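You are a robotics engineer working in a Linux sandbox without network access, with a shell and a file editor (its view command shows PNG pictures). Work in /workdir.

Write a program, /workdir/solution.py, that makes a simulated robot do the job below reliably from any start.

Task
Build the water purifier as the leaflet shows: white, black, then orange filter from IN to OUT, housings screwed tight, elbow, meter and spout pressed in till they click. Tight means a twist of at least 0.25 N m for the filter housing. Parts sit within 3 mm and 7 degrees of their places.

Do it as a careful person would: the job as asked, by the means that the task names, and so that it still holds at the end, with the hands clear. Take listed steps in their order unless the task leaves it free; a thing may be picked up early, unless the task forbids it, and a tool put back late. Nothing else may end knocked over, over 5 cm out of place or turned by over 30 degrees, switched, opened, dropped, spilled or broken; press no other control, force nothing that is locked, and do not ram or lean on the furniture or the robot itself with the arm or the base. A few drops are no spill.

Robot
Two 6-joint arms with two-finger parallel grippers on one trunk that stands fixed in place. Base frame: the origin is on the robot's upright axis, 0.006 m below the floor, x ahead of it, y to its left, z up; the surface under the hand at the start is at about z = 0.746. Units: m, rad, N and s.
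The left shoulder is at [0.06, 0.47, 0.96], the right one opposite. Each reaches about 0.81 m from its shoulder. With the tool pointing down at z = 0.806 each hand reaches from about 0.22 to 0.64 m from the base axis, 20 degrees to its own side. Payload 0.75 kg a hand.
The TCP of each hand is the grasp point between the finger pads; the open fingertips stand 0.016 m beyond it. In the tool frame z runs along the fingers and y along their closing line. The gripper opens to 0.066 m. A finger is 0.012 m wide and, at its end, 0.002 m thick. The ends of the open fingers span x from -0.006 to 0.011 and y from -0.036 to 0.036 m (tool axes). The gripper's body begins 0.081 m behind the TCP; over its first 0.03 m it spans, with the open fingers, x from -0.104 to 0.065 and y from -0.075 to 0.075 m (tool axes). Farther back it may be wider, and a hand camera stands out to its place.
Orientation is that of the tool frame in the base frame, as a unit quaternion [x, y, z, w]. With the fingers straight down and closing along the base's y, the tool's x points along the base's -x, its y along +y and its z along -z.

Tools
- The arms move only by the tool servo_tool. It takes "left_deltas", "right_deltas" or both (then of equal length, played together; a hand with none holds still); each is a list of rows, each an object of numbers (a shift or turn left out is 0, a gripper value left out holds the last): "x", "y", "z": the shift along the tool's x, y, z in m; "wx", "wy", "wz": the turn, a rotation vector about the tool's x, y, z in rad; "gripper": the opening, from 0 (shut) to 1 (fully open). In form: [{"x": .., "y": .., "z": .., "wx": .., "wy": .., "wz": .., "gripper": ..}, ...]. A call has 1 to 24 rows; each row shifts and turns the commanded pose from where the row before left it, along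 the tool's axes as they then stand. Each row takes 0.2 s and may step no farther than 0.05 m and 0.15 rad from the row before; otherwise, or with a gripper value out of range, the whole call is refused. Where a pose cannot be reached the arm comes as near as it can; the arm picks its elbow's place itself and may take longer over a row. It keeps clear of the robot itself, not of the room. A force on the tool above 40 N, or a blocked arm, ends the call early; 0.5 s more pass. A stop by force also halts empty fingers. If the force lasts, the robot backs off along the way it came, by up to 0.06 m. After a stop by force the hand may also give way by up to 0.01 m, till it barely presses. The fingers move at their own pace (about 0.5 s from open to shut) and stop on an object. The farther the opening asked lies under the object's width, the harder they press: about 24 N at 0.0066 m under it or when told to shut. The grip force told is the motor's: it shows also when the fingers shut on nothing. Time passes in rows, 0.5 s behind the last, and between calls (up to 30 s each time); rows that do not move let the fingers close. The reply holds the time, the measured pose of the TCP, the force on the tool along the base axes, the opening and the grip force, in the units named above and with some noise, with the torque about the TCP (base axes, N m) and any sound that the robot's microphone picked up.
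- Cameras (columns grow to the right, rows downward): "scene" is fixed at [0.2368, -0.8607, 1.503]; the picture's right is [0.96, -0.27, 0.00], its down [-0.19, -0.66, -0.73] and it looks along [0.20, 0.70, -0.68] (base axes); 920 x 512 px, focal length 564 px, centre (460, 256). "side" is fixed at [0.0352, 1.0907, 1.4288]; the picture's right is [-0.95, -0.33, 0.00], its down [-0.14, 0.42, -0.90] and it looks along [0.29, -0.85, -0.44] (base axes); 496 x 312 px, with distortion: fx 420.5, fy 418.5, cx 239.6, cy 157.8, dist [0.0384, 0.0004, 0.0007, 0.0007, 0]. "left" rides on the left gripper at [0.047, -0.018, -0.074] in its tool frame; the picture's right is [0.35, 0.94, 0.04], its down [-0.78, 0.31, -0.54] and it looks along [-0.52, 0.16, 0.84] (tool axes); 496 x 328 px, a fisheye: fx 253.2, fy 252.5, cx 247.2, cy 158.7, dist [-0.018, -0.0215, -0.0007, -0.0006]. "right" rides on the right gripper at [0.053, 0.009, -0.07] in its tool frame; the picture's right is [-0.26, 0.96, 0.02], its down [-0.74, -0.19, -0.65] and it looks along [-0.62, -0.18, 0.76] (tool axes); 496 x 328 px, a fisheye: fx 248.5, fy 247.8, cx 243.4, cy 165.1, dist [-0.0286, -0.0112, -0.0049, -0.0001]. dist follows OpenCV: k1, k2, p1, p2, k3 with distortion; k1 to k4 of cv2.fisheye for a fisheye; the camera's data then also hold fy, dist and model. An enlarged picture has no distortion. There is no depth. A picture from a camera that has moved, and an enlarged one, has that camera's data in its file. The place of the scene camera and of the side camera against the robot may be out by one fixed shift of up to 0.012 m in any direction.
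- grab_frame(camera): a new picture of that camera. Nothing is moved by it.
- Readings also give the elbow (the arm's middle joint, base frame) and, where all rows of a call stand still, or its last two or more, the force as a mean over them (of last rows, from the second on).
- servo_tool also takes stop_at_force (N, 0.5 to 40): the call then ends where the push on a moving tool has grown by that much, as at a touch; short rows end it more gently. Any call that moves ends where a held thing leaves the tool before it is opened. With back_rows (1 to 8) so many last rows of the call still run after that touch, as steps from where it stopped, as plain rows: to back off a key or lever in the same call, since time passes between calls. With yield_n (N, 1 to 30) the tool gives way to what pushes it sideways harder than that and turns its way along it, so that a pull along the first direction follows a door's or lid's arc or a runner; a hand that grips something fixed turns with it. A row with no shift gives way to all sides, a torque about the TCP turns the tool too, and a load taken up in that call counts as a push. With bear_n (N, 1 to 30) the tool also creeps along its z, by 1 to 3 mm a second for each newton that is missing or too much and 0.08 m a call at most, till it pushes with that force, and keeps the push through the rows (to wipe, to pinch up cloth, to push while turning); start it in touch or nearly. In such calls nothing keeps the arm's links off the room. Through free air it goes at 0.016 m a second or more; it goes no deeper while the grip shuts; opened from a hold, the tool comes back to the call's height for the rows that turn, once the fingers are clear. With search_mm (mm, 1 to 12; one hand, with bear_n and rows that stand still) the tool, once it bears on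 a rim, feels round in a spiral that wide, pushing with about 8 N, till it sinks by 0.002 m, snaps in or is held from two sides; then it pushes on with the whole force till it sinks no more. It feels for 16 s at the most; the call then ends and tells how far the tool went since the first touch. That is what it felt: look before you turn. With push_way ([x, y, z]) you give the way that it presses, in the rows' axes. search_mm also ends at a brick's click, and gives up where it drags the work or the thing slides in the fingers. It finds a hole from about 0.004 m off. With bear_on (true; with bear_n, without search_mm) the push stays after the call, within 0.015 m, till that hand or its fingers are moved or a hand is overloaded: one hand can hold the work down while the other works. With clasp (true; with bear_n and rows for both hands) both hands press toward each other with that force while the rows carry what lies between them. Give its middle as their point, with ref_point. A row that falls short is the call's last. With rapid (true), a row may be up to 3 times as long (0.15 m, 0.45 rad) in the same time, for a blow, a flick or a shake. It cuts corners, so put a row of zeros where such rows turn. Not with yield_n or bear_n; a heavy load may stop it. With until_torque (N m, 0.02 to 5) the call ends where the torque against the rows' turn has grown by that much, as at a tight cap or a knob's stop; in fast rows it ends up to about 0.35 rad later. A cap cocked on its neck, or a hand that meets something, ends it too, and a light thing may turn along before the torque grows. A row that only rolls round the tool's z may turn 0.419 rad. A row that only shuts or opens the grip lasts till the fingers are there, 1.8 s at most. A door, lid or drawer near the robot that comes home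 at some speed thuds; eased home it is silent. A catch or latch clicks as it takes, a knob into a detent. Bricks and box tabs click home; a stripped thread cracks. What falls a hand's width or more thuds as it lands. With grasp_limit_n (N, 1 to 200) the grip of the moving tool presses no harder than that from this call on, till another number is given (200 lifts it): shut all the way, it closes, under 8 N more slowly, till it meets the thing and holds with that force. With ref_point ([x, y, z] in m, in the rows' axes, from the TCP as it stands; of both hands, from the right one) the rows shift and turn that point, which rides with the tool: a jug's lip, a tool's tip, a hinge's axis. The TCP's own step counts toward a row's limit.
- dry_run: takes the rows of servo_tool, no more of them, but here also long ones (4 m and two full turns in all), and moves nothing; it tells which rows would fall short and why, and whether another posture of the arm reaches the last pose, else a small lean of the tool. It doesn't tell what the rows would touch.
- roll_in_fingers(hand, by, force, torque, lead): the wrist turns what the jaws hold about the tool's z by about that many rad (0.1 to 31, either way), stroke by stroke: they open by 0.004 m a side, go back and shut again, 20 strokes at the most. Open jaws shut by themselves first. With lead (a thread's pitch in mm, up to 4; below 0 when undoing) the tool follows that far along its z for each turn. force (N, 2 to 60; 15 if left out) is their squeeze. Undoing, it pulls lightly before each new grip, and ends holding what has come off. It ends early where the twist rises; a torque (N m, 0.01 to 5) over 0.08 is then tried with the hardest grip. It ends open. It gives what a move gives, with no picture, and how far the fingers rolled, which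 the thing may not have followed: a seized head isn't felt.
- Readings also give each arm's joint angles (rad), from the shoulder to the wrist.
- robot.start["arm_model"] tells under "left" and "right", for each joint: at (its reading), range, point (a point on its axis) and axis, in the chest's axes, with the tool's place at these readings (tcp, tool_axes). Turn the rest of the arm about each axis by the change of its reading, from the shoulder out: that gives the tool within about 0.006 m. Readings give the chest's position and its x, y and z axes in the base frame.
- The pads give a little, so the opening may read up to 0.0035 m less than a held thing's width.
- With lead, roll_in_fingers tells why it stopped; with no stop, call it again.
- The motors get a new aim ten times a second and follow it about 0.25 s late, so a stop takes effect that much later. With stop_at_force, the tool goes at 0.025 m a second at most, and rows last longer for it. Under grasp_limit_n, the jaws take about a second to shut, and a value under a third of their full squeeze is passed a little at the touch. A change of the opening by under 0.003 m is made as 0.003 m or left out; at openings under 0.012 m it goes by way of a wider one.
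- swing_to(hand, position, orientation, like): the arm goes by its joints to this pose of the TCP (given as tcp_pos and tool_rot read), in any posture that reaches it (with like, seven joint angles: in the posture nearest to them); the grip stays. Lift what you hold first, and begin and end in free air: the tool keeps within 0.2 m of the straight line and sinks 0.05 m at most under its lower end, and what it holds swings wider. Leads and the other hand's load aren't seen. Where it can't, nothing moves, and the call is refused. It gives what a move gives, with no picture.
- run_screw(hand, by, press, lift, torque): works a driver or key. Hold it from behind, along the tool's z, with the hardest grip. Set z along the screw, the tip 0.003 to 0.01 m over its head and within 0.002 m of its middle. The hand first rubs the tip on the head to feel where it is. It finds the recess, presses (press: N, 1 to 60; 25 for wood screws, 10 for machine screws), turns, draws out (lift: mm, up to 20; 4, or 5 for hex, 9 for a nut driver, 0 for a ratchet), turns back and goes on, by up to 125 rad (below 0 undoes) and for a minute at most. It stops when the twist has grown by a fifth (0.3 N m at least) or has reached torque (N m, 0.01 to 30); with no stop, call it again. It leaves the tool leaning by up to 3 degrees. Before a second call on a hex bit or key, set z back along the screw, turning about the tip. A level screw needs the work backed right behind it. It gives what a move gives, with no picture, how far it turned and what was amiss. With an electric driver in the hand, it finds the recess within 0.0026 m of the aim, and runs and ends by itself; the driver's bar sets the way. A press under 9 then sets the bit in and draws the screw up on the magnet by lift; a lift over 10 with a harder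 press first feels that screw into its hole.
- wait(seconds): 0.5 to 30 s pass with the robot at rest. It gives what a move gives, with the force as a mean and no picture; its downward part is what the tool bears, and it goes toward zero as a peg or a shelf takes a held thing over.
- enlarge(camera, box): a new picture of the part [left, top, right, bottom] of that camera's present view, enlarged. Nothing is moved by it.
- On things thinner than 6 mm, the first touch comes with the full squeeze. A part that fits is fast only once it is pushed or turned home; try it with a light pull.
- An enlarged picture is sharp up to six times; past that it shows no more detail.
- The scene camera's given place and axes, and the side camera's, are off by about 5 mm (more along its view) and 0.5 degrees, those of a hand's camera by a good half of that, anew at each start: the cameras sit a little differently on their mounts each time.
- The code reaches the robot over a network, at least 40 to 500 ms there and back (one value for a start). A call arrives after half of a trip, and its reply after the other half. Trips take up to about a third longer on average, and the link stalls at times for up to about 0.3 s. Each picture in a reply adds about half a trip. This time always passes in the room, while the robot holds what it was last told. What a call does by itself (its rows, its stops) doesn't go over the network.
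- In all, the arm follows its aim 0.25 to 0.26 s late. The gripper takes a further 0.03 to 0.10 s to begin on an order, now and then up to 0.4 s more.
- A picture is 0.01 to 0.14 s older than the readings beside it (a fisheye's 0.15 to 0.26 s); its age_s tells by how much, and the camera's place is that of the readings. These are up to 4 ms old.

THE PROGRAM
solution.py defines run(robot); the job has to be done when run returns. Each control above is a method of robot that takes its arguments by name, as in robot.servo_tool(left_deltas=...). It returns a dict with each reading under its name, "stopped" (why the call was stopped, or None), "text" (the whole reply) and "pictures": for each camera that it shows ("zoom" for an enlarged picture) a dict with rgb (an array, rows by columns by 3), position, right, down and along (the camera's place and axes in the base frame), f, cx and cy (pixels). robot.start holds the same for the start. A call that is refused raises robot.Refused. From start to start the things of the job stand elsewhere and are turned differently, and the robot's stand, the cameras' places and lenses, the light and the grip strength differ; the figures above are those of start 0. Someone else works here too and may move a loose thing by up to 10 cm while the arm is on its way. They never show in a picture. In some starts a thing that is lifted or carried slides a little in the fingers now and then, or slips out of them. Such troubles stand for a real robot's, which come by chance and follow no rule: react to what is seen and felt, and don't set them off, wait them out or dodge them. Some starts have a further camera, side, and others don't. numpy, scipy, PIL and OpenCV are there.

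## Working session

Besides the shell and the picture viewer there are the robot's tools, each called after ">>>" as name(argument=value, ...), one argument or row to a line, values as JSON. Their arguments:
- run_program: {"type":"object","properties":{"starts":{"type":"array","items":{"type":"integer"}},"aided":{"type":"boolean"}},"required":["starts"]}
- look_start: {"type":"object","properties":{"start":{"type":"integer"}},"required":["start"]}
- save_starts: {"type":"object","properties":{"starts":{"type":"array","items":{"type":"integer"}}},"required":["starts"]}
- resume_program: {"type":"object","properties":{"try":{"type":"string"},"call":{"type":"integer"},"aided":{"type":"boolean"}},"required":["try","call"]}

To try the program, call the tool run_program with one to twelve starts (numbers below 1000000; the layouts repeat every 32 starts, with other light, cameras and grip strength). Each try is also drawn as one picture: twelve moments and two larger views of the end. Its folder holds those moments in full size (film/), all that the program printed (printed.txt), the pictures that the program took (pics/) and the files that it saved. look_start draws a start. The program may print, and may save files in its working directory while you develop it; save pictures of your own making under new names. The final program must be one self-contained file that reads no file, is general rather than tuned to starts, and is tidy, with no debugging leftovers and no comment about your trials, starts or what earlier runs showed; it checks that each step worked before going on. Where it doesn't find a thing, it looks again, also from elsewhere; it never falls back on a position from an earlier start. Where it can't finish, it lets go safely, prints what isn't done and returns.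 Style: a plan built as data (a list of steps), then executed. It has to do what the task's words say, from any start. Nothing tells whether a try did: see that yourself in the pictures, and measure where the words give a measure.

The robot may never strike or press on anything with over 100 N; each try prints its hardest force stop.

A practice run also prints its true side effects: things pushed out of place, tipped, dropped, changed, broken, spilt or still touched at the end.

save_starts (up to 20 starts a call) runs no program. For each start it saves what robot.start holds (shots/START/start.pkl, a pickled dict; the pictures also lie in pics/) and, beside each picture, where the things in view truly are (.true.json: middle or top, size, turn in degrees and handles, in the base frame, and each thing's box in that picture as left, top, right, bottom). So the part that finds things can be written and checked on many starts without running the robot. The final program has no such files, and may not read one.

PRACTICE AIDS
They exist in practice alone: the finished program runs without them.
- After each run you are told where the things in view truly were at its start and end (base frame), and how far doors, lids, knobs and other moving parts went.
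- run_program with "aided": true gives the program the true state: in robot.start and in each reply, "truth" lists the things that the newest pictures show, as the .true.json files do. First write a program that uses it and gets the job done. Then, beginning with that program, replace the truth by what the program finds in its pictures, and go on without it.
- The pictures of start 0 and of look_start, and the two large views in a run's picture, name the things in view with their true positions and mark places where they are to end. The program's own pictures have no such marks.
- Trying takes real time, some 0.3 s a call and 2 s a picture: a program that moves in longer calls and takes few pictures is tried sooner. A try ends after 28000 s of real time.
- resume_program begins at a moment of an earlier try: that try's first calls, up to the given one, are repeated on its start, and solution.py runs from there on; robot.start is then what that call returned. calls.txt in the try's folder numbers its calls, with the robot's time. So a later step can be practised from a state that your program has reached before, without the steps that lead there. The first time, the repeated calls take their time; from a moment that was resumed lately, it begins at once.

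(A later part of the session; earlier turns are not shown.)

```bash
cd /workdir && cat src/g_cell.py
```

```text
# ---------------------------------------------------------------------------------------------------- the cell

TABLE_HEIGHT = 0.746
SOCKET_DEPTH = 0.016
WORK_AREA = np.array([(0.18, -0.8), (0.95, 0.7)])
FIXTURES = ("manifold", "leaflet", "holder", "rack")
PARTS = ("housing", "housing", "housing", "white filter", "black filter", "orange filter", "ring", "ring", "ring",
         "meter", "plug", "plug", "plug", "elbow", "restrictor", "strainer", "spout")

Sighting = namedtuple("Sighting", "worth fit place")


class Thing(Frame):
    """A thing of the job. It has no parent while its place is unknown; its depth is the rise that frees it."""

    def __init__(self, estimate, name):
        super().__init__(estimate, None, pose(), spreads(0, 0))
        self.name, self.depth, self.clicked, self.fitted = name, SOCKET_DEPTH, False, False
        self.last_seen, self.blanks = None, []

    @property
    def kind(self):
        return KINDS[self.name]

    @property
    def shape(self):
        return self.kind.shape

    @property
    def middle(self):
        return apply(self.pose, self.shape.bounds[0])

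    def loosen_about(self, point, doubt):
        """Adds a doubt whose turns go about a point, which is given in the thing's own frame."""
        arm = lever(-self.local[:3, :3] @ point)
        self.loosen(arm @ doubt @ arm.T)

    def lose(self):
        self.last_seen, self.depth = self.middle, SOCKET_DEPTH
        self.set(None, pose(), spreads(0, 0))


def rest_doubt(kind, place, shift, yaw):
    """The doubt of a thing that rests on a level face, from that of its shift (mm) and of its yaw (degrees)."""
    if abs(place[2, 2]) > 0.99:
        return spreads(np.array([shift, shift, 0.3]), np.array([0.1, 0.1, 0 if kind.round else yaw]))
    tilt = 0.4 if kind.round and abs(place[2, 2]) < 0.1 else 5
    return spreads(np.array([shift, shift, 0.3 * tilt + 0.2]), np.array([tilt, tilt, yaw]))


def in_the_way(screen, screen_place, shape, place):
    """Whether the screen may hide some of the shape from a camera at the origin."""
    (a, a_radius), (b, b_radius) = screen.bounds, shape.bounds
    a, b = apply(screen_place, a), apply(place, b)
    if norm(a) < a_radius or norm(b) < b_radius:
        return True
    return (norm(a) - a_radius < norm(b) + b_radius
            and angle_between(a, b) < np.arcsin(a_radius / norm(a)) + np.arcsin(b_radius / norm(b)))


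class Cell:
    """What is known of the table, the things on it, the cameras and the arms, and the looking that tells it."""

    def __init__(self, robot):
        self.robot, self.estimate = robot, Estimate()
        self.table = Frame(self.estimate, None, pose(TABLE_HEIGHT * Z), spreads(10 * Z, 0))
        self.arms = {side: Arm(self.estimate, side, robot.start) for side in HANDS}
        self.lenses = dict(robot.start["pictures"])
        self.fixed_cameras = [name for name in self.lenses if name not in HANDS]
        self.cameras = {name: Frame(self.estimate, None, picture_pose(self.lenses[name]), spreads(10, 0.6))
                        for name in self.fixed_cameras}
        self.cameras.update({side: arm.camera for side, arm in self.arms.items()})
        self.things = [Thing(self.estimate, name) for name in FIXTURES + PARTS]
        self.manifold, self.leaflet, self.holder, self.rack = self.things[:len(FIXTURES)]
        self.ground = None

    @property
    def known(self):
        return [thing for thing in self.things if thing.parent]

    @property
    def missing(self):
        return [thing for thing in self.things if not thing.parent and thing.name in PARTS]

    @property
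    def loose(self):
        return [thing for thing in self.known if thing.parent is self.table and thing.name in PARTS]

    def named(self, name):
        return [thing for thing in self.things if thing.name == name]

    def arm_with(self, thing):
        return next((arm for arm in self.arms.values() if arm.load is thing), None)

    def mark_ground(self):
        """The table is known to lie at least between the things that stand on it."""
        self.ground = ConvexHull([thing.middle[:2] for thing in self.known if thing is not self.leaflet])

    def read(self, reply):
        for side, arm in self.arms.items():
            arm.read(arm.tool_in(reply))
            arm.opening = reply[f"{side}_opening"]

    def enlarge(self, name, low, high):
        size = np.array(self.lenses[name]["rgb"].shape[1::-1])
        low, high = np.maximum(low, 0), np.minimum(high, size)
        if (high - low).min() < 16:
            return None
        picture = self.robot.enlarge(camera=name, box=[int(edge) for edge in (*low, *high)])["pictures"]["zoom"]
        if name in HANDS:
            self.arms[name].read(picture_pose(picture) @ inverse(self.arms[name].mount))
        return picture

    def photo(self, name, point, radius):
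        """A view of the ball round the point, or None if that camera does not face it."""
        lens, (x, y, z) = self.lenses[name], apply(inverse(self.cameras[name].pose), point)
        if z < 0.02:
            return None
        off = np.arctan2(np.hypot(x, y), z) if lens.get("model") == "fisheye" else np.hypot(x, y) / z
        pixel = lens["f"] * off * unit((x, y)) + (lens["cx"], lens["cy"])
        half = np.clip(lens["f"] * np.arctan(radius / norm((x, y, z))), 20, 170)
        picture = self.enlarge(name, pixel - half, pixel + half)
        return picture and View(picture, self.cameras[name])

    def panorama(self, name):
        """A view of all that the camera shows; a fixed camera's is pieced together from enlarged pictures."""
        lens = self.lenses[name]
        size, centre = np.array(lens["rgb"].shape[1::-1]), np.array([lens["cx"], lens["cy"]])
        if name in HANDS:
            return View(self.enlarge(name, size * (0.12, 0.03), size * (0.88, 0.97)), self.cameras[name])
        zoom = int(np.clip(round(1200 / lens["f"]), 2, 3))
        whole = {"rgb": cv2.resize(lens["rgb"], None, fx=zoom, fy=zoom) * 0, "f": zoom * lens["f"],
                 "cx": zoom * centre[0], "cy": zoom * centre[1]}
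        for corner in itertools.product(range(zoom), repeat=2):
            tile = self.enlarge(name, size * corner / zoom - 6, size * np.add(corner, 1) / zoom + 6)
            scale = whole["f"] / tile["f"]
            warp = np.c_[scale * np.eye(2), zoom * centre - 0.5 - scale * (np.array([tile["cx"], tile["cy"]]) - 0.5)]
            cv2.warpAffine(tile["rgb"], warp, whole["rgb"].shape[1::-1], whole["rgb"], cv2.INTER_CUBIC,
                           cv2.BORDER_TRANSPARENT)
        return View(whole, self.cameras[name])

    def screens(self, camera, but=None):
        """The shapes that may hide something from the camera, and their places in its frame."""
        screens = [(thing.shape, thing.pose) for thing in self.known if thing is not but]
        screens += [screen for arm in self.arms.values() for screen in arm.screens(camera is arm.camera)]
        back = inverse(camera.pose)
        return [(shape, back @ place) for shape, place in screens]

    def screens_for(self, camera, thing, place):
        return [screen for screen in self.screens(camera, thing) if in_the_way(*screen, thing.shape, place)]

    def showing(self, name, points, but=None):
        """The share of the points that lie open to the camera."""
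        lens, points = self.lenses[name], apply(inverse(self.cameras[name].pose), points)
        limits = np.array(lens["rgb"].shape[1::-1]) / 2 / lens["f"]
        limits = np.tan(limits) if lens.get("model") == "fisheye" else limits
        shown = (np.abs(points[:, :2]) < limits * points[:, 2:]).all(1)
        for screen, place in self.screens(self.cameras[name], but):
            back = inverse(place)
            shown[shown] = ~screen.hides(apply(back, points[shown]), back[:3, 3])
        return shown.mean()

    def see(self, view, thing):
        """Takes in what the view shows of the thing: True if it is there, False if not, None if that can't be told."""
        expected, doubt = self.estimate.doubt(thing, view.camera)
        screens = self.screens_for(view.camera, thing, expected)
        sight = view.sight(thing.shape, expected, screens)
        if sight.weights.sum() < 10 or sight.share < (0.03 if thing is self.manifold else 0.25):
            return None
        fit = view.find(thing.shape, expected, doubt, screens)
        if convincing(fit) and self.estimate.take_fit(thing, view.camera, fit, 40):
            return True
        return False if sight.share > 0.5 else None

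    def see_fingers(self, view, arm):
        expected, doubt = self.estimate.doubt(arm.hand, view.camera)
        fit = view.find(fingers_shape(round(arm.opening / MM)), expected, doubt)
        return convincing(fit) and self.estimate.take_fit(arm.hand, view.camera, fit, 40)

    def watch(self, thing, cameras, others=(), radius=None):
        """Looks closely at the thing, and at the others beside it; tells whether any of the cameras saw it."""
        seen = False
        for name in cameras:
            skin = apply(thing.pose, thing.shape.edges[::4, :3])
            if self.showing(name, skin, thing) > 0.2:
                view = self.photo(name, thing.middle, radius or thing.shape.bounds[1] + 0.015)
                if view:
                    for other in others:
                        self.see(view, other)
                    seen |= bool(self.see(view, thing))
        return seen

    def levels(self, spots):
        """How high above the table a thing would rest at each of the spots, which are given in the table's frame."""
        levels = np.zeros(len(spots))
        for base, low, high, height in ((self.rack, (-30, -125), (30, 125), RACK_HEIGHT),
                                        (self.manifold, (-100, -147), (40, 147), MANIFOLD_HEIGHT)):
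            if base.parent:
                local = apply(inverse(base.local), spots)[:, :2] / MM
                levels[((local > low) & (local < high)).all(1)] = height * MM
        return levels

    def cells(self, view, thing, step, near, level):
        """The spots where the thing might rest in the view, in the table's frame, and their pixels."""
        low, high = WORK_AREA if near is None else np.clip([near[0][:2] - near[1], near[0][:2] + near[1]], *WORK_AREA)
        spots = np.stack(np.meshgrid(*(np.arange(a, b, step) for a, b in zip(low, high)), [0]), -1).reshape(-1, 3)
        spots[:, 2] = self.levels(spots) if level is None else level
        points = apply(inverse(view.camera.pose) @ self.table.pose, spots + min(thing.shape.bounds[1] / 2, 0.03) * Z)
        spots, points = spots[view.shows(points)], points[view.shows(points)]
        pixels = view.project(points)
        if len(thing.shape.spots) and len(spots):
            colour = np.bincount(thing.shape.spots[:, 3].astype(int)).argmax()
            apart = cv2.distanceTransform((view.layer(colour, 2) < 0.45).astype(np.uint8), cv2.DIST_L2, 3)
            close = 2 * apart[tuple((pixels[:, ::-1] / 2).astype(int).T)] < thing.shape.bounds[1] * view.focal / points[:, 2]
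            spots, pixels = spots[close], pixels[close]
        return spots, pixels

    def guesses(self, view, thing, downs, near, level):
        """The poses on the table at which the view looks most like the thing."""
        shape, to_camera = thing.shape, inverse(view.camera.pose) @ self.table.pose
        step = np.clip(shape.bounds[1] / 10, 2 * MM, 9 * MM if thing in (self.manifold, self.leaflet) else 5 * MM)
        spots, pixels = self.cells(view, thing, step, near, level)
        yaws = np.arange(-45, 46, 5) if thing.name in FIXTURES else np.arange(0, 360, 12)
        rests = np.array([pose(rotation=turn(yaw * DEG * Z)) @ resting(shape, down) for down in downs
                          for yaw in ((0,) if thing.kind.round and abs(down[2]) == 1 else yaws)])
        scores, choices = np.zeros(len(spots)), np.zeros(len(spots), int)
        patches = (pixels // (0.16 * view.focal)) @ (1, 1000)
        for patch in np.unique(patches):
            here = np.flatnonzero(patches == patch)
            middle = spots[here].mean(0)
            for i, rest in enumerate(rests):
                sight = view.sight(shape, to_camera @ shifted(rest, middle))
                if sight.share > 0.4:
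                    found = view.search(sight, (spots[here] - middle) @ to_camera[:3, :3].T, step, 0.25)
                    choices[here[found > scores[here]]] = i
                    scores[here] = np.maximum(scores[here], found)
        likely, unlikely = np.split(np.argsort(-scores), [2000])
        scores[unlikely] = 0
        middles = apply(to_camera, spots[likely] + apply(rests[0], shape.bounds[0])[2] * Z)
        for screen, place in self.screens(view.camera):
            back = inverse(place)
            scores[likely[screen.hides(apply(back, middles), back[:3, 3], -2 * MM)]] = 0
        best = peaks(spots, scores, min(0.8 * shape.bounds[1], 0.03), 8, 0.08)
        return [shifted(rests[choices[i]], spots[i]) for i in best], step

    def ruled_out(self, thing, place):
        """Whether the thing would cut into another at that place on the table, or was looked for there in vain."""
        points = apply(self.table.pose @ place, thing.shape.edges[:, :3])
        middle = apply(self.table.pose @ place, thing.shape.bounds[0])
        return (any((other.shape.distance(apply(inverse(other.pose), points)) < -3 * MM).mean() > 0.05
                    or (other.name == thing.name and norm(other.middle - middle) < 0.02) for other in self.known)
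                or any(norm(blank - middle) < 8 * MM for blank in thing.blanks))

    def try_place(self, view, thing, place, doubt, reach):
        """The fit of the thing near a place on the table, if it has the thing's colours and enough of it shows."""
        to_camera = inverse(view.camera.pose) @ self.table.pose
        expected, spun = to_camera @ place, both(to_camera[:3, :3])
        doubt, screens = spun @ doubt @ spun.T, self.screens_for(view.camera, thing, expected)
        fit = (view.fit(thing.shape, expected, expected, doubt, screens, reach) if reach
               else view.find(thing.shape, expected, doubt, screens))
        if fit and fit.seen_share > 0.3 and fit.colour_share > 0.25 and quality(fit) > 0.33:
            return Sighting(quality(fit) * min(1, 0.4 + fit.seen_share), fit, inverse(to_camera) @ fit.pose)
        return None

    def choose(self, name, view, things, places, doubts, reach):
        """Puts the things, which are alike, at the places that fit the view best and stand a closer look."""
        things, rough, close = list(things), [], []
        for place, doubt in zip(places, doubts):
            sighting = self.try_place(view, things[0], place, doubt, reach)
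            if sighting and not self.ruled_out(things[0], sighting.place):
                rough.append((sighting, place, doubt))
        for sighting, place, doubt in sorted(rough, key=lambda entry: -entry[0].worth)[:len(things) + 3]:
            middle, radius = things[0].shape.bounds
            zoom = self.photo(name, apply(self.table.pose @ sighting.place, middle), radius + 0.015)
            sighting = zoom and self.try_place(zoom, things[0], place, doubt, None)
            if sighting and convincing(sighting.fit) and sighting.fit.edge_share > 0.58:
                close.append((sighting, place, doubt))
                if sum(entry[0].fit.edge_share > 0.8 for entry in close) >= len(things):
                    break
        for sighting, place, doubt in sorted(close, key=lambda entry: -entry[0].worth):
            if things and not self.ruled_out(things[0], sighting.place):
                thing = things.pop(0)
                thing.set(self.table, place, doubt)
                self.estimate.take_fit(thing, view.camera, sighting.fit, np.inf)

    def search(self, name, view, things, downs, near=None, level=None):
        """Looks for the things, which are alike, all over the view or within near, a point and a distance."""
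        kind = things[0].kind
        places, step = self.guesses(view, things[0], downs, near, level)
        arms = [lever(-place[:3, :3] @ kind.shape.bounds[0]) for place in places]
        shift = 25 if things[0] is self.manifold else 2 + step / MM
        doubts = [arm @ rest_doubt(kind, place, shift, 6) @ arm.T for arm, place in zip(arms, places)]
        self.choose(name, view, things, places, doubts, step)

    def place_rack(self):
        """The rack lies under the row of rings."""
        middles = np.array([ring.local[:3, 3] for ring in self.named("ring") if ring.parent is self.table])
        if len(middles) == 3 and not self.rack.parent:
            along = np.linalg.svd(middles - middles.mean(0))[2][0]
            self.rack.set(self.table, pose(middles.mean(0) * (1, 1, 0), turn((yaw_of(along) + np.pi / 2) * Z)),
                          spreads(np.array([3, 3, 0.1]), 2 * Z))

    def survey(self, name, view):
        """Looks all over the view for the things that have no known place, as they are laid out for the job."""
        for kind in dict.fromkeys(("manifold", "leaflet") + PARTS[:-1] + ("holder", "spout")):
            things = [thing for thing in self.named(kind) if not thing.parent]
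            if not things or not (self.manifold.parent or kind == "manifold"):
                continue
            if kind == "ring":
                self.search(name, view, things, (-Z,), level=RACK_HEIGHT * MM)
                self.place_rack()
            elif kind == "leaflet":
                self.search(name, view, things, (-Z,), (apply(self.manifold.pose, 0.25 * X), 0.2), 0.0)
            elif kind != "spout":
                self.search(name, view, things, KINDS[kind].downs[:2 if kind == "elbow" else 1], level=0.0)
            elif self.holder.parent:
                self.search_holder(name, view, things[0])

    def search_holder(self, name, view, spout):
        """Looks for the spout in the holder's sockets, but for the ways in which it would be seen edge-on."""
        to_camera, nowhere = inverse(view.camera.pose) @ self.table.pose, np.zeros((1, 3))
        places = [self.holder.local @ pose(np.array([0, y, SOCKET_FLOOR]) * MM, turn(yaw * DEG * Z))
                  for y in HOLDER_SOCKETS for yaw in range(0, 360, 10)]
        places = [place for place in places if abs(unit(inverse(to_camera @ place)[:3, 3])[1]) > 0.4]
        screens = self.screens(view.camera)
        scores = [view.search(view.sight(spout.shape, to_camera @ place, screens), nowhere, 4 * MM)[0] for place in places]
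        places = [places[i] for i in np.argsort(scores)[::-1][:8]]
        doubt = spreads(np.array([1.5, 1.5, 1]), np.array([2, 2, 8]))
        self.choose(name, view, [spout], places, [doubt] * len(places), 4 * MM)


def convincing(fit):
    return fit is not None and fit.edge_share > 0.5 and quality(fit) > 0.42
```

```bash
cd /workdir && cat src/h_reach.py
```

```text
# ---------------------------------------------------------------------------------------------- grasps and relays

# The hand's frame in the part's frame, the part's width between the fingers, and how much the hold is disliked.
Hold = namedtuple("Hold", "frame width cost")
# One carry: the part, the arm, its hold, where the part is let go, and whether that is its goal.
Leg = namedtuple("Leg", "thing arm hold stop last")


class Stop(namedtuple("Stop", "base local entries push", defaults=((0.0,), 0))):
    """A part's pose on a frame where it is taken or let go, the heights over that at which it enters or meets
    something, and the hardest push that it gets there."""

    @property
    def pose(self):
        return self.base.pose @ self.local

    def offset(self, thing):
        return thing.pose[:3, 3] - self.pose[:3, 3]

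    def holds(self, thing):
        """Whether the part has entered what takes it here."""
        offset = self.offset(thing)
        return self.entries[-1] > 0 and norm(offset[:2]) < 5 * MM and offset[2] < self.entries[-1] - 2.5 * MM


AZIMUTHS = frames(np.zeros(3), spin(2, np.arange(0, 360, 10) * DEG))
BACKING = 0.06
HOVER = 0.018
LEG_COST = 2.0
# The ports in which a fitting may stand loosely for a new hold, and how deep it then stands.
RELAY_PORTS = {"elbow": ("IN",), "spout": ("OUT", "METER")}
LOOSE_DEPTH = 0.014


def opening_for(width):
    return min(width + 14 * MM, 3 * width, FULL_OPENING)


def way_back(name, hand):
    """The shift by which open fingers leave a part: upward, as far as that keeps it between them; but from the spout,
    whose arch may be in that way, they draw straight back."""
    if name == "spout":
        return -0.11 * hand[..., :3, 2]
    closing = hand[..., :3, 1]
    return BACKING * unit(Z - closing * closing[..., 2:] - 0.01 * hand[..., :3, 2])


def hand_on(grip, closing, approach):
    """The hand's frame on a part that it holds at the grip."""
    rotation, tip = np.c_[cross(closing, approach), closing, approach], FINGER[0, 2]
    origin = grip.point - rotation @ (3.45 - 0.08 * grip.bite, 0, tip - grip.bite)
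    if grip.floor is not None and approach[2] < -0.45:
        pad = origin + np.array([(x, 0, tip - back) for back in range(12)
                                 for x in np.linspace(-1.55 - 0.365 * back, 8.45 + 0.2 * back, 11)]) @ rotation.T
        rise = max(grip.floor - pad[:, 2].min(), 0) * Z
        touching = pad[np.abs((pad + rise - grip.point)[:, 2]) < 1.5]
        origin = origin + rise + (grip.point - touching.mean(0)) * (1, 1, 0)
    return pose(origin * MM, rotation)


@functools.cache
def holds_of(name):
    """The ways to hold a part; those of a round one stand for every turn about its axis."""
    kind, holds = KINDS[name], []

    def gap(hand, balls):
        return (kind.shape.distance(apply(hand, balls[:, :3])) - balls[:, 3]).min()

    for grip in kind.grips:
        ways = [Y] if kind.round else [turn(angle * DEG * Z) @ X for angle in range(0, 180, 15)]
        wide, shut = np.vstack([finger_balls(opening_for(grip.width * MM)), BODY * MM]), finger_balls(grip.width * MM)
        for closing, tilt, flip in itertools.product(ways if grip.closing is None else [grip.closing],
                                                     np.arange(0 if kind.round else -170, 181, 10) * DEG, (1, -1)):
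            frame = hand_on(grip, flip * closing, turn(closing * tilt) @ -Z)
            if gap(frame, wide) > 2.5 * MM and gap(frame, shut) > -1.5 * MM:
                holds.append(Hold(frame, grip.width * MM, grip.cost + 0.25 * min(tilt ** 2, 1.2)))
    return holds


def posture_costs(arm, name, hands, rise):
    """The strain of taking or leaving a part with the hand at each of these frames."""
    backs, lifts = hands.copy(), hands.copy()
    backs[..., :3, 3] += way_back(name, hands)
    lifts[..., 2, 3] += rise
    q = arm.posture(np.stack([hands, backs, lifts]))
    slanted = np.abs(hands[..., 2, 1])
    return np.where((np.ptp(q, axis=0).max(-1) < 1.3) & (hands[..., 2, 2] < 0.05) & (slanted < 0.75),
                    strain(q).max(0) + strain(q[0]) + 2 * slanted ** 2, np.inf)


def room_costs(cell, arm, thing, place, hands, width, foreseen=()):
    """How tight it is for the open hand to come to each of these frames."""
    backs = way_back(thing.name, hands)
    shares = np.linspace(0, 1, 12 if thing.name == "spout" else 4) ** 1.3
    ways = np.repeat(hands[:, None], len(shares), axis=1)
    ways[..., :3, 3] += backs[:, None] * shares[:, None]
    middles, radii = arm.balls(arm.posture(ways), opening_for(width))
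    own = gaps_to(thing.shape, place, middles, radii).min((1, 2)) / (opening_for(width) - width) * 2
    gaps = np.min([clearances(cell, middles, radii, [thing])]
                  + [gaps_to(*obstacle, middles, radii) for obstacle in foreseen], axis=0)
    tips, body = gaps[..., radii == 0].min((1, 2)), gaps[..., radii > 0].min((1, 2))
    costs = (3 * ramp(-own, -0.8, 0) ** 2 + 0.6 * ramp(-tips, -4 * MM, 0) ** 2 + 3 * ramp(-tips, 0.5 * MM, 2.5 * MM)
             + 1.5 * ramp(-body, -0.02, 0) ** 2)
    return np.where((own > 0.3) & (tips > -2.5 * MM) & (body > 2 * MM), costs, np.inf)


def free_spots(cell, thing, rest, apart, count):
    """Spots on the table, in its frame, with room for the part in that resting pose."""
    low, high, sides = cell.ground.min_bound, cell.ground.max_bound, cell.ground.equations
    spots = np.stack(np.meshgrid(*(np.arange(a, b, 0.02) for a, b in zip(low, high)), [0]), -1).reshape(-1, 3)
    spots = spots[(spots[:, :2] @ sides[:, :2].T + sides[:, 2]).max(1) < -0.01]
    radius = np.linalg.norm(apply(rest, thing.shape.skin)[:, :2], axis=1).max()
    columns = apply(cell.table.pose, spots[:, None] + np.array([0.004, 0.02, 0.06])[:, None] * Z)
    room = np.min([gaps_to(other.shape, other.pose, columns, np.array(radius)).min(1)
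                   for other in cell.known if other is not thing], axis=0)
    room = np.minimum(room, 0.035) - 0.01 * np.linalg.norm(spots - (0.4, 0, 0), axis=1)
    return list(spots[peaks(spots, room, apart, count, 0.008)])


def relay_stops(cell, thing):
    """Where the part may be put down for a new hold, in each way that it can stand or lie."""
    stops = []
    for down in thing.kind.relays:
        rest = resting(thing.shape, down)
        if thing.kind.round and abs(down[2]) == 1:
            ledge = [apply(cell.manifold.local, np.array([-0.064, y, 0])) for y in (-0.07, -0.045, -0.02)]
            ledge = [spot for spot in ledge if all(norm(other.local[:2, 3] - spot[:2]) > 0.09
                                                   for other in cell.loose if other is not thing)]
            stops += [Stop(cell.table, shifted(rest, spot)) for spot in free_spots(cell, thing, rest, 0.05, 60) + ledge]
        else:
            stops += [Stop(cell.table, pose(spot) @ spun @ rest)
                      for spot in free_spots(cell, thing, rest, 0.09, 24) for spun in AZIMUTHS[::3]]
    for port in RELAY_PORTS.get(thing.name, ()):
        foot = np.array(PORTS[port]) * MM - LOOSE_DEPTH * Z
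        stops += [Stop(cell.manifold, pose(foot) @ spun, (LOOSE_DEPTH,)) for spun in AZIMUTHS[::3]]
    return stops


class Carries:
    """The cheapest chain of carries that takes a part to the first of the stops, by way of the others if need be.

    The room for the hand is checked only where a chain needs it. Foreseen obstacles are pairs of a shape and its
    pose; with early, the part goes to a relay now, before they are there."""

    def __init__(self, cell, thing, stops, foreseen=(), early=False):
        self.cell, self.thing, self.foreseen, self.early = cell, thing, foreseen, early
        self.stops = [Stop(thing.parent, thing.local, (thing.depth,))] + stops
        bearer = cell.arm_with(thing)
        holds = holds_of(thing.name) + ([Hold(inverse(thing.local), bearer.opening + MM, 2)] if bearer else [])
        self.options = [(arm, hold) for arm in cell.arms.values() for hold in holds]
        self.azimuths = AZIMUTHS if thing.kind.round else AZIMUTHS[:1]
        self.costs = np.full((len(self.stops), len(self.options), len(self.azimuths)), np.inf, np.float32)
        self.checked = np.zeros(self.costs.shape[:2], bool)
        turned = self.azimuths @ np.array([hold.frame for hold in holds])[:, None]
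        dislikes = np.array([hold.cost for hold in holds])[:, None] + np.zeros(turned.shape[:2])
        for i, stop in enumerate(self.stops):
            hands = stop.pose @ turned
            lows = hands[..., 2, 3] + (hands[..., 2, :3] @ (BODY[:, :3] * MM).T - BODY[:, 3] * MM).min(-1)
            for costs, arm in zip(np.split(self.costs[i], 2), cell.arms.values()):
                wrists = hands[..., :3, 3] - HAND_LENGTH * hands[..., :3, 2] - SHOULDERS[arm.side]
                fine = (lows > cell.table.pose[2, 3]) & ((wrists ** 2).sum(-1) < 0.61 ** 2) & (hands[..., 2, 2] < 0.05)
                costs[fine] = (posture_costs(arm, thing.name, hands[fine], stop.entries[0] + HOVER)
                               + (dislikes[fine] + LEG_COST) / 2)
        if bearer:
            self.costs[0], self.checked[0] = np.inf, True
            self.costs[0, (1 + HANDS.index(bearer.side)) * len(holds) - 1, 0] = 0
        self.least = self.costs.min(2)

    def check(self, i, k):
        (arm, hold), place, fine = self.options[k], self.stops[i].pose, np.isfinite(self.costs[i, k])
        self.costs[i, k, fine] += room_costs(self.cell, arm, self.thing, place, place @ self.azimuths[fine] @ hold.frame,
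                                             hold.width, () if self.early and i == 0 else self.foreseen)
        self.least[i, k], self.checked[i, k] = self.costs[i, k].min(), True

    def chain(self):
        """The cost of the cheapest chain, and its carries, each as (from, option, to)."""
        totals, trail = np.where(np.arange(len(self.stops)) == 0, 0, np.inf), {}
        for count in range(4):
            taken = totals[:, None] + self.least
            taken[0 if count else 1:2] = np.inf
            left = taken.min(0) + self.least
            if self.early and not count:
                left[1] = np.inf
            for i in np.flatnonzero(left.min(1) < totals):
                k = left[i].argmin()
                totals[i], trail[i] = left[i, k], (taken[:, k].argmin(), k, i)
        carries = [trail[1]] if 1 in trail else []
        while carries and carries[0][0] != 0:
            carries.insert(0, trail[carries[0][0]])
        return totals[1], carries

    def best(self):
        """The cost of the cheapest chain that has room, and its first leg."""
        for _ in range(600):
            cost, carries = self.chain()
            if not carries:
                break
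            unchecked = {(i, k) for start, k, end in carries for i in (start, end) if not self.checked[i, k]}
            for i, k in unchecked:
                self.check(i, k)
            if not unchecked:
                start, k, end = carries[0]
                (arm, hold), stop = self.options[k], self.stops[end]
                taken, left = (self.azimuths[self.costs[i, k].argmin()] for i in (start, end))
                return cost, Leg(self.thing, arm, hold._replace(frame=taken @ hold.frame),
                                 stop._replace(local=stop.local @ left @ inverse(taken)), end == 1)
        return np.inf, None


def next_leg(cell, things, goal, foreseen=()):
    """The cost of bringing the handiest of the parts to the goal, and the first leg of that."""
    cost, leg = min((Carries(cell, thing, [goal], foreseen).best() for thing in things), key=lambda plan: plan[0])
    if cost < 2 * LEG_COST + 0.3:
        return cost, leg
    return min((Carries(cell, thing, [goal] + relay_stops(cell, thing), foreseen).best() for thing in things),
               key=lambda plan: plan[0])


def early_leg(cell, thing, goal, foreseen):
    """The cost of bringing the part to the goal if it is first set aside on the table, and that first leg."""
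    spots = [stop for stop in relay_stops(cell, thing)
             if stop.base is cell.table and not cell.levels(stop.local[None, :3, 3]).any()]
    return Carries(cell, thing, [goal] + spots, foreseen, early=True).best()


def better_early(cell, thing, goal, foreseen):
    """Whether the foreseen obstacles would make the part much harder to fetch than it is now."""
    if all(norm((place[:3, 3] - thing.middle)[:2]) > 0.25 for _, place in foreseen):
        return False
    late = next_leg(cell, [thing], goal, foreseen)[0]
    return late > 2 * LEG_COST + 1 and early_leg(cell, thing, goal, foreseen)[0] + 1 < late


def resting_leg(cell, thing):
    """The leg that puts a held part down on the nearest free spot, turned as it is."""
    rest = resting(thing.shape, -thing.pose[2, :3])
    rest = pose(rotation=thing.pose[:3, :3] @ rest[:3, :3].T) @ rest
    for spot in sorted(free_spots(cell, thing, rest, 0.05, 60), key=lambda spot: norm(spot[:2] - thing.middle[:2])):
        leg = Carries(cell, thing, [Stop(cell.table, shifted(rest, spot))]).best()[1]
        if leg:
            return leg._replace(last=False)
    raise Trouble(f"no place to put the {thing.name} down")


def longest_stroke(cell, thing):
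    """The leg whose hold can turn an upright part farthest clockwise from where it takes it, and that angle."""
    carries, best, best_worth = Carries(cell, thing, []), None, 0
    for k in np.flatnonzero(np.isfinite(carries.costs[0]).sum(1) > 4):
        carries.check(0, k)
        (arm, hold), costs = carries.options[k], carries.costs[0, k] - LEG_COST / 2
        q = arm.posture(thing.pose @ AZIMUTHS @ hold.frame)
        smooth = np.abs(q - np.roll(q, 1, axis=0)).max(1) < 0.5
        for first, count in itertools.product(range(len(AZIMUTHS)), range(4, 19)):
            passed = np.arange(first, first - count - 1, -1)
            worth = smooth[passed[:-1]].all() * (count - 2) / (1.5 + hold.cost + costs[passed].max())
            if worth > best_worth:
                taken = hold._replace(frame=AZIMUTHS[first] @ hold.frame)
                best, best_worth = (Leg(thing, arm, taken, carries.stops[0], False), count * 10 * DEG), worth
    if not best:
        raise Trouble(f"no room to turn the {thing.name}")
    return best
```

```bash
cd /workdir && cat src/j_work.py src/k_run.py
```

```text
# ---------------------------------------------------------------------------------------------------- handling

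class Handler(Finder):
    """Takes parts and puts them somewhere."""

    def confirm(self, leg):
        """Sees, from just above it, that the part is still where it was."""
        cell, thing = self.cell, leg.thing
        before = thing.middle
        thing.loosen_about(thing.shape.bounds[0], rest_doubt(thing.kind, thing.local, 3, 4))
        if not (cell.watch(thing, [leg.arm.side]) or cell.watch(thing, cell.fixed_cameras)):
            thing.lose()
            raise Trouble(f"the {thing.name} is not where it was")
        if norm(thing.middle - before) > 8 * MM:
            raise Trouble(f"the {thing.name} needs another hold")

    def close_on(self, leg):
        """Shuts the fingers, and checks by their opening that the part is between them."""
        thing, arm, hold = leg.thing, leg.arm, leg.hold
        self.set_opening(arm, 0)
        if not max(hold.width - 4 * MM, 2 * MM) < arm.opening < hold.width + 3 * MM:
            self.set_opening(arm, opening_for(hold.width))
            raise Trouble(f"the fingers missed the {thing.name}")
        thing.hand_over(arm.hand)
        thing.local = shifted(thing.local, -apply(thing.local, hold.frame[:3, 3])[1] * Y)
        arm.load = thing

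    def take(self, leg):
        thing, arm = leg.thing, leg.arm
        way = way_back(thing.name, thing.pose @ leg.hold.frame)
        self.set_opening(arm, opening_for(leg.hold.width))
        self.travel(arm, arm.posture(shifted(thing.pose @ leg.hold.frame, way)))
        arm.way_out = way
        self.confirm(leg)
        for back in [back for back in (0.1, 0.028, 0.012, 0.004, 0) if back < norm(way)]:
            self.glide(arm, shifted(thing.pose @ leg.hold.frame, back * unit(way)))
            if back == 0.028:
                self.confirm(leg)
        self.close_on(leg)

    def see_load(self, arm, cameras, others=()):
        """Sees how the part sits in the fingers, where it may have slid."""
        thing = arm.load
        radius = max(0.06, thing.shape.bounds[1] + 0.02) if others else None
        for shift, angle in ((1, 2), (5, 10)):
            thing.loosen_about(inverse(thing.local)[:3, 3], spreads(shift * np.array([1, 0.3, 1]),
                                                                    angle * np.array([0.5, 1, 0.5])))
            if self.cell.watch(thing, cameras, others, radius):
                break

    def lift(self, arm):
        """Raises the part straight out of what it stands in."""
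        thing = arm.load
        if thing.depth:
            self.glide(arm, shifted(arm.hand.pose, (thing.depth + HOVER) * Z))
            thing.depth, thing.clicked = 0, False
            self.see_load(arm, [arm.side])

    def aim(self, leg, height):
        """The frame of the hand that holds the part so high over the leg's stop."""
        return shifted(leg.stop.pose, height * Z) @ inverse(leg.thing.local)

    def line_up(self, leg, entry):
        """Brings the part to just above a height at which it enters something, by what the cameras show of both."""
        cell, arm, base, before = self.cell, leg.arm, leg.stop.base, leg.thing.local
        self.glide(arm, self.aim(leg, entry + 0.012))
        if base is cell.table:
            self.see_load(arm, [arm.side])
        else:
            cell.manifold.loosen(spreads(np.array([0.3, 0.3, 0]), 0.1 * Z))
            cell.see(cell.panorama(arm.side), cell.manifold)
            if base is not cell.manifold:
                base.loosen(spreads(0, np.array([0.7, 0.7, 0])))
            self.see_load(arm, cell.fixed_cameras + [arm.side], [base])
        if step_size(self.aim(leg, 0), leg.stop.pose @ inverse(before)) > 0.6:
            raise Trouble(f"the {leg.thing.name} slid in the fingers")
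        for height in (0.008, 0.005, 0.002):
            self.glide(arm, self.aim(leg, entry + height))

    def lowest(self, leg):
        """The least height over the stop to which the hand has room to go; a pushed part may slide in the fingers."""
        thing, arm, stop = leg.thing, leg.arm, leg.stop
        balls = np.vstack([finger_balls(arm.opening), finger_balls(opening_for(leg.hold.width)), arm.body])
        heights, radii = np.arange(3, -26 if stop.push else -3.1, -0.5) * MM, balls[:, 3]
        middles = apply(self.aim(leg, 0), balls[:, :3]) + heights[:, None, None] * Z
        free = ((clearances(self.cell, middles, radii, [thing]).min(1) > (-2.5 if stop.push else 0.3) * MM)
                & (gaps_to(thing.shape, stop.pose, middles, radii)[:, radii > 0].min(1) > 0))
        return heights[max(np.cumprod(free).sum() - 1, 0)]

    def sink(self, leg):
        """Lowers the part till it rests; where it sticks, the push grows as far as is safe there."""
        thing, arm, stop, lowest = leg.thing, leg.arm, leg.stop, self.lowest(leg)
        thing.depth, push, trim = max(stop.entries[0], SOCKET_DEPTH), 0, np.zeros(3)
        for _ in range(24):
            before = stop.offset(thing)[2]
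            aim = self.aim(leg, before - 2 * MM if push else max(before - 4 * MM, lowest))
            stopped = self.glide(arm, shifted(aim, trim), push)["stopped"]
            aside, height = stop.offset(thing) * (1, 1, 0), stop.offset(thing)[2]
            trim = np.clip(trim - unit(aside) * max(norm(aside) - MM, 0), -3 * MM, 3 * MM)
            if stopped or thing.clicked or height < lowest + 0.7 * MM:
                break
            if before - height < MM:
                limit = stop.push if height < 3 * MM else np.clip(stop.push, 6, np.inf if stop.holds(thing) else 12)
                if push >= limit:
                    break
                push = min(push + 6, limit)
        if push:
            self.glide(arm, self.aim(leg, height), 0)
        if not (stop.holds(thing) if stop.entries[-1] else height < 4 * MM):
            raise Trouble(f"the {thing.name} did not go down into its place")

    def let_go(self, leg):
        """Opens the fingers and backs off; the part is taken to stay as it was held."""
        thing, arm = leg.thing, leg.arm
        thing.hand_over(leg.stop.base)
        arm.load, arm.way_out = None, way_back(thing.name, arm.hand.pose)
        self.set_opening(arm, opening_for(leg.hold.width))
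        self.back_off(arm)

    def put(self, leg):
        """Brings the held part to the leg's stop; if it stands in that already, it is only turned and pushed."""
        thing, arm, stop = leg.thing, leg.arm, leg.stop
        turning = straight(arm, self.aim(leg, stop.offset(thing)[2])) if stop.holds(thing) else None
        if turning is not None:
            self.follow(arm, turning, 0)
        else:
            self.lift(arm)
            self.travel(arm, arm.posture(self.aim(leg, stop.entries[0] + HOVER)))
            for entry in stop.entries:
                thing.depth = stop.entries[0] - entry
                self.line_up(leg, entry)
        self.sink(leg)
        self.let_go(leg)

    def carry(self, things, choose):
        """Does the leg that choose gives for the parts, and gives it back.

        Where the leg ends is chosen anew once it is seen how the part really sits in the fingers."""
        thing = next((thing for thing in things if self.cell.arm_with(thing)), None)
        if not thing:
            leg = choose(things)
            if not leg:
                raise Trouble(f"no hand can bring the {things[0].name} to its place")
            thing = leg.thing
            self.take(leg)
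            if not leg.stop.holds(thing):
                self.lift(leg.arm)
        leg = choose([thing]) or resting_leg(self.cell, thing)
        self.put(leg)
        return leg

    def see_at(self, thing, base, local, doubt):
        """Tells whether the part is seen near that pose on the base; if not, it counts as lost."""
        cell = self.cell
        thing.set(base, local, doubt)
        near = [side for side in HANDS if norm(cell.cameras[side].pose[:3, 3] - thing.middle) < 0.35]
        if base is cell.table:
            seen = cell.watch(thing, near) or cell.watch(thing, cell.fixed_cameras)
        else:
            seen = cell.watch(thing, cell.fixed_cameras + near, [base], max(0.05, thing.shape.bounds[1] + 0.02))
        if not seen:
            thing.lose()
        return seen

    def see_left(self, leg):
        """Sees whether the part stayed where it was let go."""
        thing, stop = leg.thing, leg.stop
        if stop.base is self.cell.table:
            self.see_at(thing, stop.base, stop.local, rest_doubt(thing.kind, stop.local, 3, 4))
        else:
            self.see_at(thing, stop.base, stop.local, SEAT_DOUBT)

    def free_hands(self):
        for arm in self.cell.arms.values():
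            self.back_off(arm)

    def withdraw(self):
        """Puts down what is still held, and takes both hands away."""
        for arm in self.cell.arms.values():
            if arm.load:
                self.put(resting_leg(self.cell, arm.load))
        self.park_both()


# ---------------------------------------------------------------------------------------------------- building

class Seat(namedtuple("Seat", "part base foot yaw entries release push")):
    """Where a part belongs on a base: its foot (mm) and yaw (degrees), the heights at which the foot meets something
    on the way down, the height at which the part is let go, and the hardest push (N) that it gets."""

    @property
    def home(self):
        return pose(np.array(self.foot) * MM, turn(self.yaw * DEG * Z))

    def stop(self, cell):
        return Stop(cell.named(self.base)[0], shifted(self.home, (self.release - self.foot[2]) * MM * Z),
                    tuple((entry - self.release) * MM for entry in self.entries), self.push)

    def has(self, thing, height=1.8 * MM):
        """Whether the part was seen in the seat, at most so high over its home."""
        off = inverse(self.home) @ thing.local
        yaw = 0 if thing.kind.round else abs(yaw_of(off[:3, 0]))
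        return (isinstance(thing.parent, Thing) and thing.parent.name == self.base and norm(off[:2, 3]) < 2.5 * MM
                and off[2, 3] < height and max(angle_between(off[:3, 2], Z), yaw) < 4.5 * DEG)


class Builder(Handler):
    """Fits the parts."""

    def find_again(self, thing, seat):
        """Looks for a lost part: in the seat if it was last seen over that, and then all round."""
        goal = seat.stop(self.cell)
        over = thing.last_seen is not None and norm((thing.last_seen - goal.pose[:3, 3])[:2]) < thing.shape.bounds[1]
        if over and seat.part not in INSERTS and self.see_at(thing, goal.base, seat.home, SEAT_DOUBT):
            thing.depth = max(goal.entries[0], SOCKET_DEPTH)
        elif not self.locate(thing):
            if not (over and seat.part in INSERTS):
                raise Trouble(f"the {thing.name} was not found")
            thing.set(goal.base, seat.home, SEAT_DOUBT)

    def bring(self, seat, is_there):
        """Carries a part to the seat, leg by leg, till it is seen to be there; gives the part."""
        cell, goal = self.cell, seat.stop(self.cell)
        for _ in range(7):
            things = [thing for thing in cell.named(seat.part) if not thing.fitted]
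            for thing in things:
                if not thing.parent:
                    self.find_again(thing, seat)
                if is_there(thing):
                    return thing
            things = [thing for thing in things if cell.arm_with(thing) or goal.holds(thing)] or things
            leg = self.carry(things, lambda some: next_leg(cell, some, goal)[1])
            if leg.last and seat.part in INSERTS:
                leg.thing.set(goal.base, seat.home, SEAT_DOUBT)
            elif not (leg.last and seat.part == "ring" and self.see_at(leg.thing, goal.base, seat.home, SEAT_DOUBT)):
                self.see_left(leg)
        raise Trouble(f"the {seat.part} did not get home")

    def set_aside(self, seats):
        """Moves the parts that would be out of reach behind the manifold once those before them stand on it."""
        cell, homes, foreseen = self.cell, {"manifold": pose()}, []
        for i, seat in enumerate(seats):
            goal = seat.stop(cell)
            goal = goal._replace(base=cell.manifold, local=homes[seat.base] @ goal.local)
            if all(later.part != seat.part for later in seats[i + 1:]):
                for thing in cell.named(seat.part):
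                    if not thing.parent and thing.last_seen is not None:
                        self.locate(thing)
                    if cell.arm_with(thing) or (thing in cell.loose and better_early(cell, thing, goal, foreseen)):
                        self.see_left(self.carry([thing], lambda some: early_leg(cell, some[0], goal, foreseen)[1]))
            homes[seat.part] = homes[seat.base] @ seat.home
            foreseen.append((KINDS[seat.part].shape, cell.manifold.pose @ homes[seat.part]))

    def place(self, seat):
        self.bring(seat, seat.has).fitted = True

    def click_in(self, seat):
        self.bring(seat, lambda thing: thing.clicked and seat.has(thing)).fitted = True

    def swivel(self, leg, place, start, end, push=None, **options):
        """Turns the hand clockwise about the axis of the part, from one angle past the leg's hold to another."""
        angles = np.linspace(start, end, 2 + int(abs(end - start) / (7.5 * DEG)))[1:]
        hands = place @ frames(np.zeros(3), spin(2, -angles)) @ leg.hold.frame
        if push is not None:
            hands[:, 2, 3] = leg.arm.hand.pose[2, 3]
        reply = self.follow(leg.arm, leg.arm.posture(hands), push, **options)
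        lag = yaw_of((inverse(place) @ leg.arm.hand.pose @ inverse(hands[-1]) @ place)[:3, 0])
        return reply, end - lag

    def tighten(self, leg, place, angle):
        """Goes on in small steps from where the housing came down on its ring."""
        for _ in range(3):
            reply, _ = self.swivel(leg, place, angle, angle + 6 * DEG, SCREW_PUSH)
            angle += 6 * DEG
            if reply[f"{leg.arm.side}_wrist_torque"][2] > TIGHT_READING:
                break

    def screw_on(self, seat):
        cell = self.cell
        thing = self.bring(seat, lambda housing: seat.has(housing, 9 * MM))
        thing.set(cell.manifold, shifted(seat.home, 3 * MM * Z), spreads(0.5, 0.3))
        (leg, span), place = longest_stroke(cell, thing), thing.pose
        self.take(leg)
        for _ in range(int(MOST_TURN / (span - 15 * DEG))):
            reply, angle = self.swivel(leg, place, 0, span - 15 * DEG, SCREW_PUSH, until_torque=SEATED_TORQUE)
            if "torque" in (reply["stopped"] or ""):
                self.tighten(leg, place, angle)
                break
            leg.arm.load = None
            self.set_opening(leg.arm, FULL_OPENING)
            thing.set(cell.manifold, shifted(seat.home, 3 * MM * Z), spreads(0.5, 0.3))
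            self.swivel(leg, place, angle, 0)
            self.close_on(leg)
        self.let_go(leg)
        thing.fitted = self.see_at(thing, cell.manifold, seat.home, SEAT_DOUBT) and seat.has(thing)
        if not thing.fitted:
            raise Trouble("the housing is not down on its ring")


INSERTS = ("strainer", "restrictor")
SEAT_DOUBT = spreads(np.array([1, 1, 3]), np.array([2, 2, 4]))
SCREW_PUSH, SEATED_TORQUE, TIGHT_READING, MOST_TURN = 4, 0.35, 0.5, 2000 * DEG


# ---------------------------------------------------------------------------------------------------- the plan

Step = namedtuple("Step", "words action arguments", defaults=((),))


def on_boss(part, colour, height, entries, release, push):
    return Seat(part, "manifold", (0, BOSSES[colour], height), 0, entries, release, push)


def in_port(part, port, yaw, depth, release_depth, push):
    x, y, top = PORTS[port]
    return Seat(part, "manifold", (x, y, top - depth), yaw, (top,), top - release_depth, push)


RING_STEPS = [Step(f"lay a ring round the {colour} filter's boss", Builder.place,
                   [on_boss("ring", colour, 0, (17,), 17, 0)]) for colour in BOSSES]
FILTER_STEPS = [Step(f"set the {colour} filter on its spigot", Builder.place,
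                     [on_boss(f"{colour} filter", colour, 16, (32,), 16, 12)]) for colour in BOSSES]
PLUG_STEPS = [Step(f"push a plug into the {colour} filter", Builder.place,
                   [Seat("plug", f"{colour} filter", (0, 0, 86.5), 0, (95,), 86.5, 24)]) for colour in BOSSES]
HOUSING_STEPS = [Step(f"screw a housing tight over the {colour} filter", Builder.screw_on,
                      [on_boss("housing", colour, 5, (120, 16), 11, 4)]) for colour in ("black", "white", "orange")]
PORT_STEPS = [
    Step("put the strainer into IN", Builder.place, [in_port("strainer", "IN", 0, 38, 7, 0)]),
    Step("put the restrictor into OUT", Builder.place, [in_port("restrictor", "OUT", 0, 38, 7, 0)]),
    Step("click the spout into OUT", Builder.click_in, [in_port("spout", "OUT", 180, 17, 17, 30)]),
    Step("click the elbow into IN", Builder.click_in, [in_port("elbow", "IN", 90, 17, 17, 30)]),
    Step("click the meter into its port", Builder.click_in, [in_port("meter", "METER", 0, 17, 17, 30)]),
]
SEATS = [step.arguments[0] for step in FILTER_STEPS + PLUG_STEPS + HOUSING_STEPS + PORT_STEPS]
SET_ASIDE = Step("set aside the parts that would get out of reach", Builder.set_aside, [SEATS])
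WITHDRAW = Step("take the hands away", Builder.withdraw)
PLAN = [
    Step("look over the table", Builder.survey),
    *(Step(f"learn the errors of the {side} arm", Builder.calibrate, [side]) for side in HANDS),
    Step("find the remaining parts", Builder.find_the_rest),
    *RING_STEPS,
    SET_ASIDE,
    *FILTER_STEPS,
    *PLUG_STEPS,
    SET_ASIDE,
    *HOUSING_STEPS,
    *PORT_STEPS,
    WITHDRAW,
]
ATTEMPTS = 8


def attempt(builder, step):
    """Does the step, again after each mishap; gives the last mishap if it could not be done."""
    mishap = None
    for _ in range(ATTEMPTS):
        try:
            builder.free_hands()
            step.action(builder, *step.arguments)
            return None
        except (Trouble, builder.robot.Refused) as trouble:
            mishap = trouble
    return mishap


def run(robot):
    builder = Builder(robot)
    for done, step in enumerate(PLAN):
        mishap = attempt(builder, step)
        if mishap:
            attempt(builder, WITHDRAW)
            print(f"Stopped, because {mishap}. Not done: {'; '.join(step.words for step in PLAN[done:-1])}.")
            return
    print("The purifier is built.")
```

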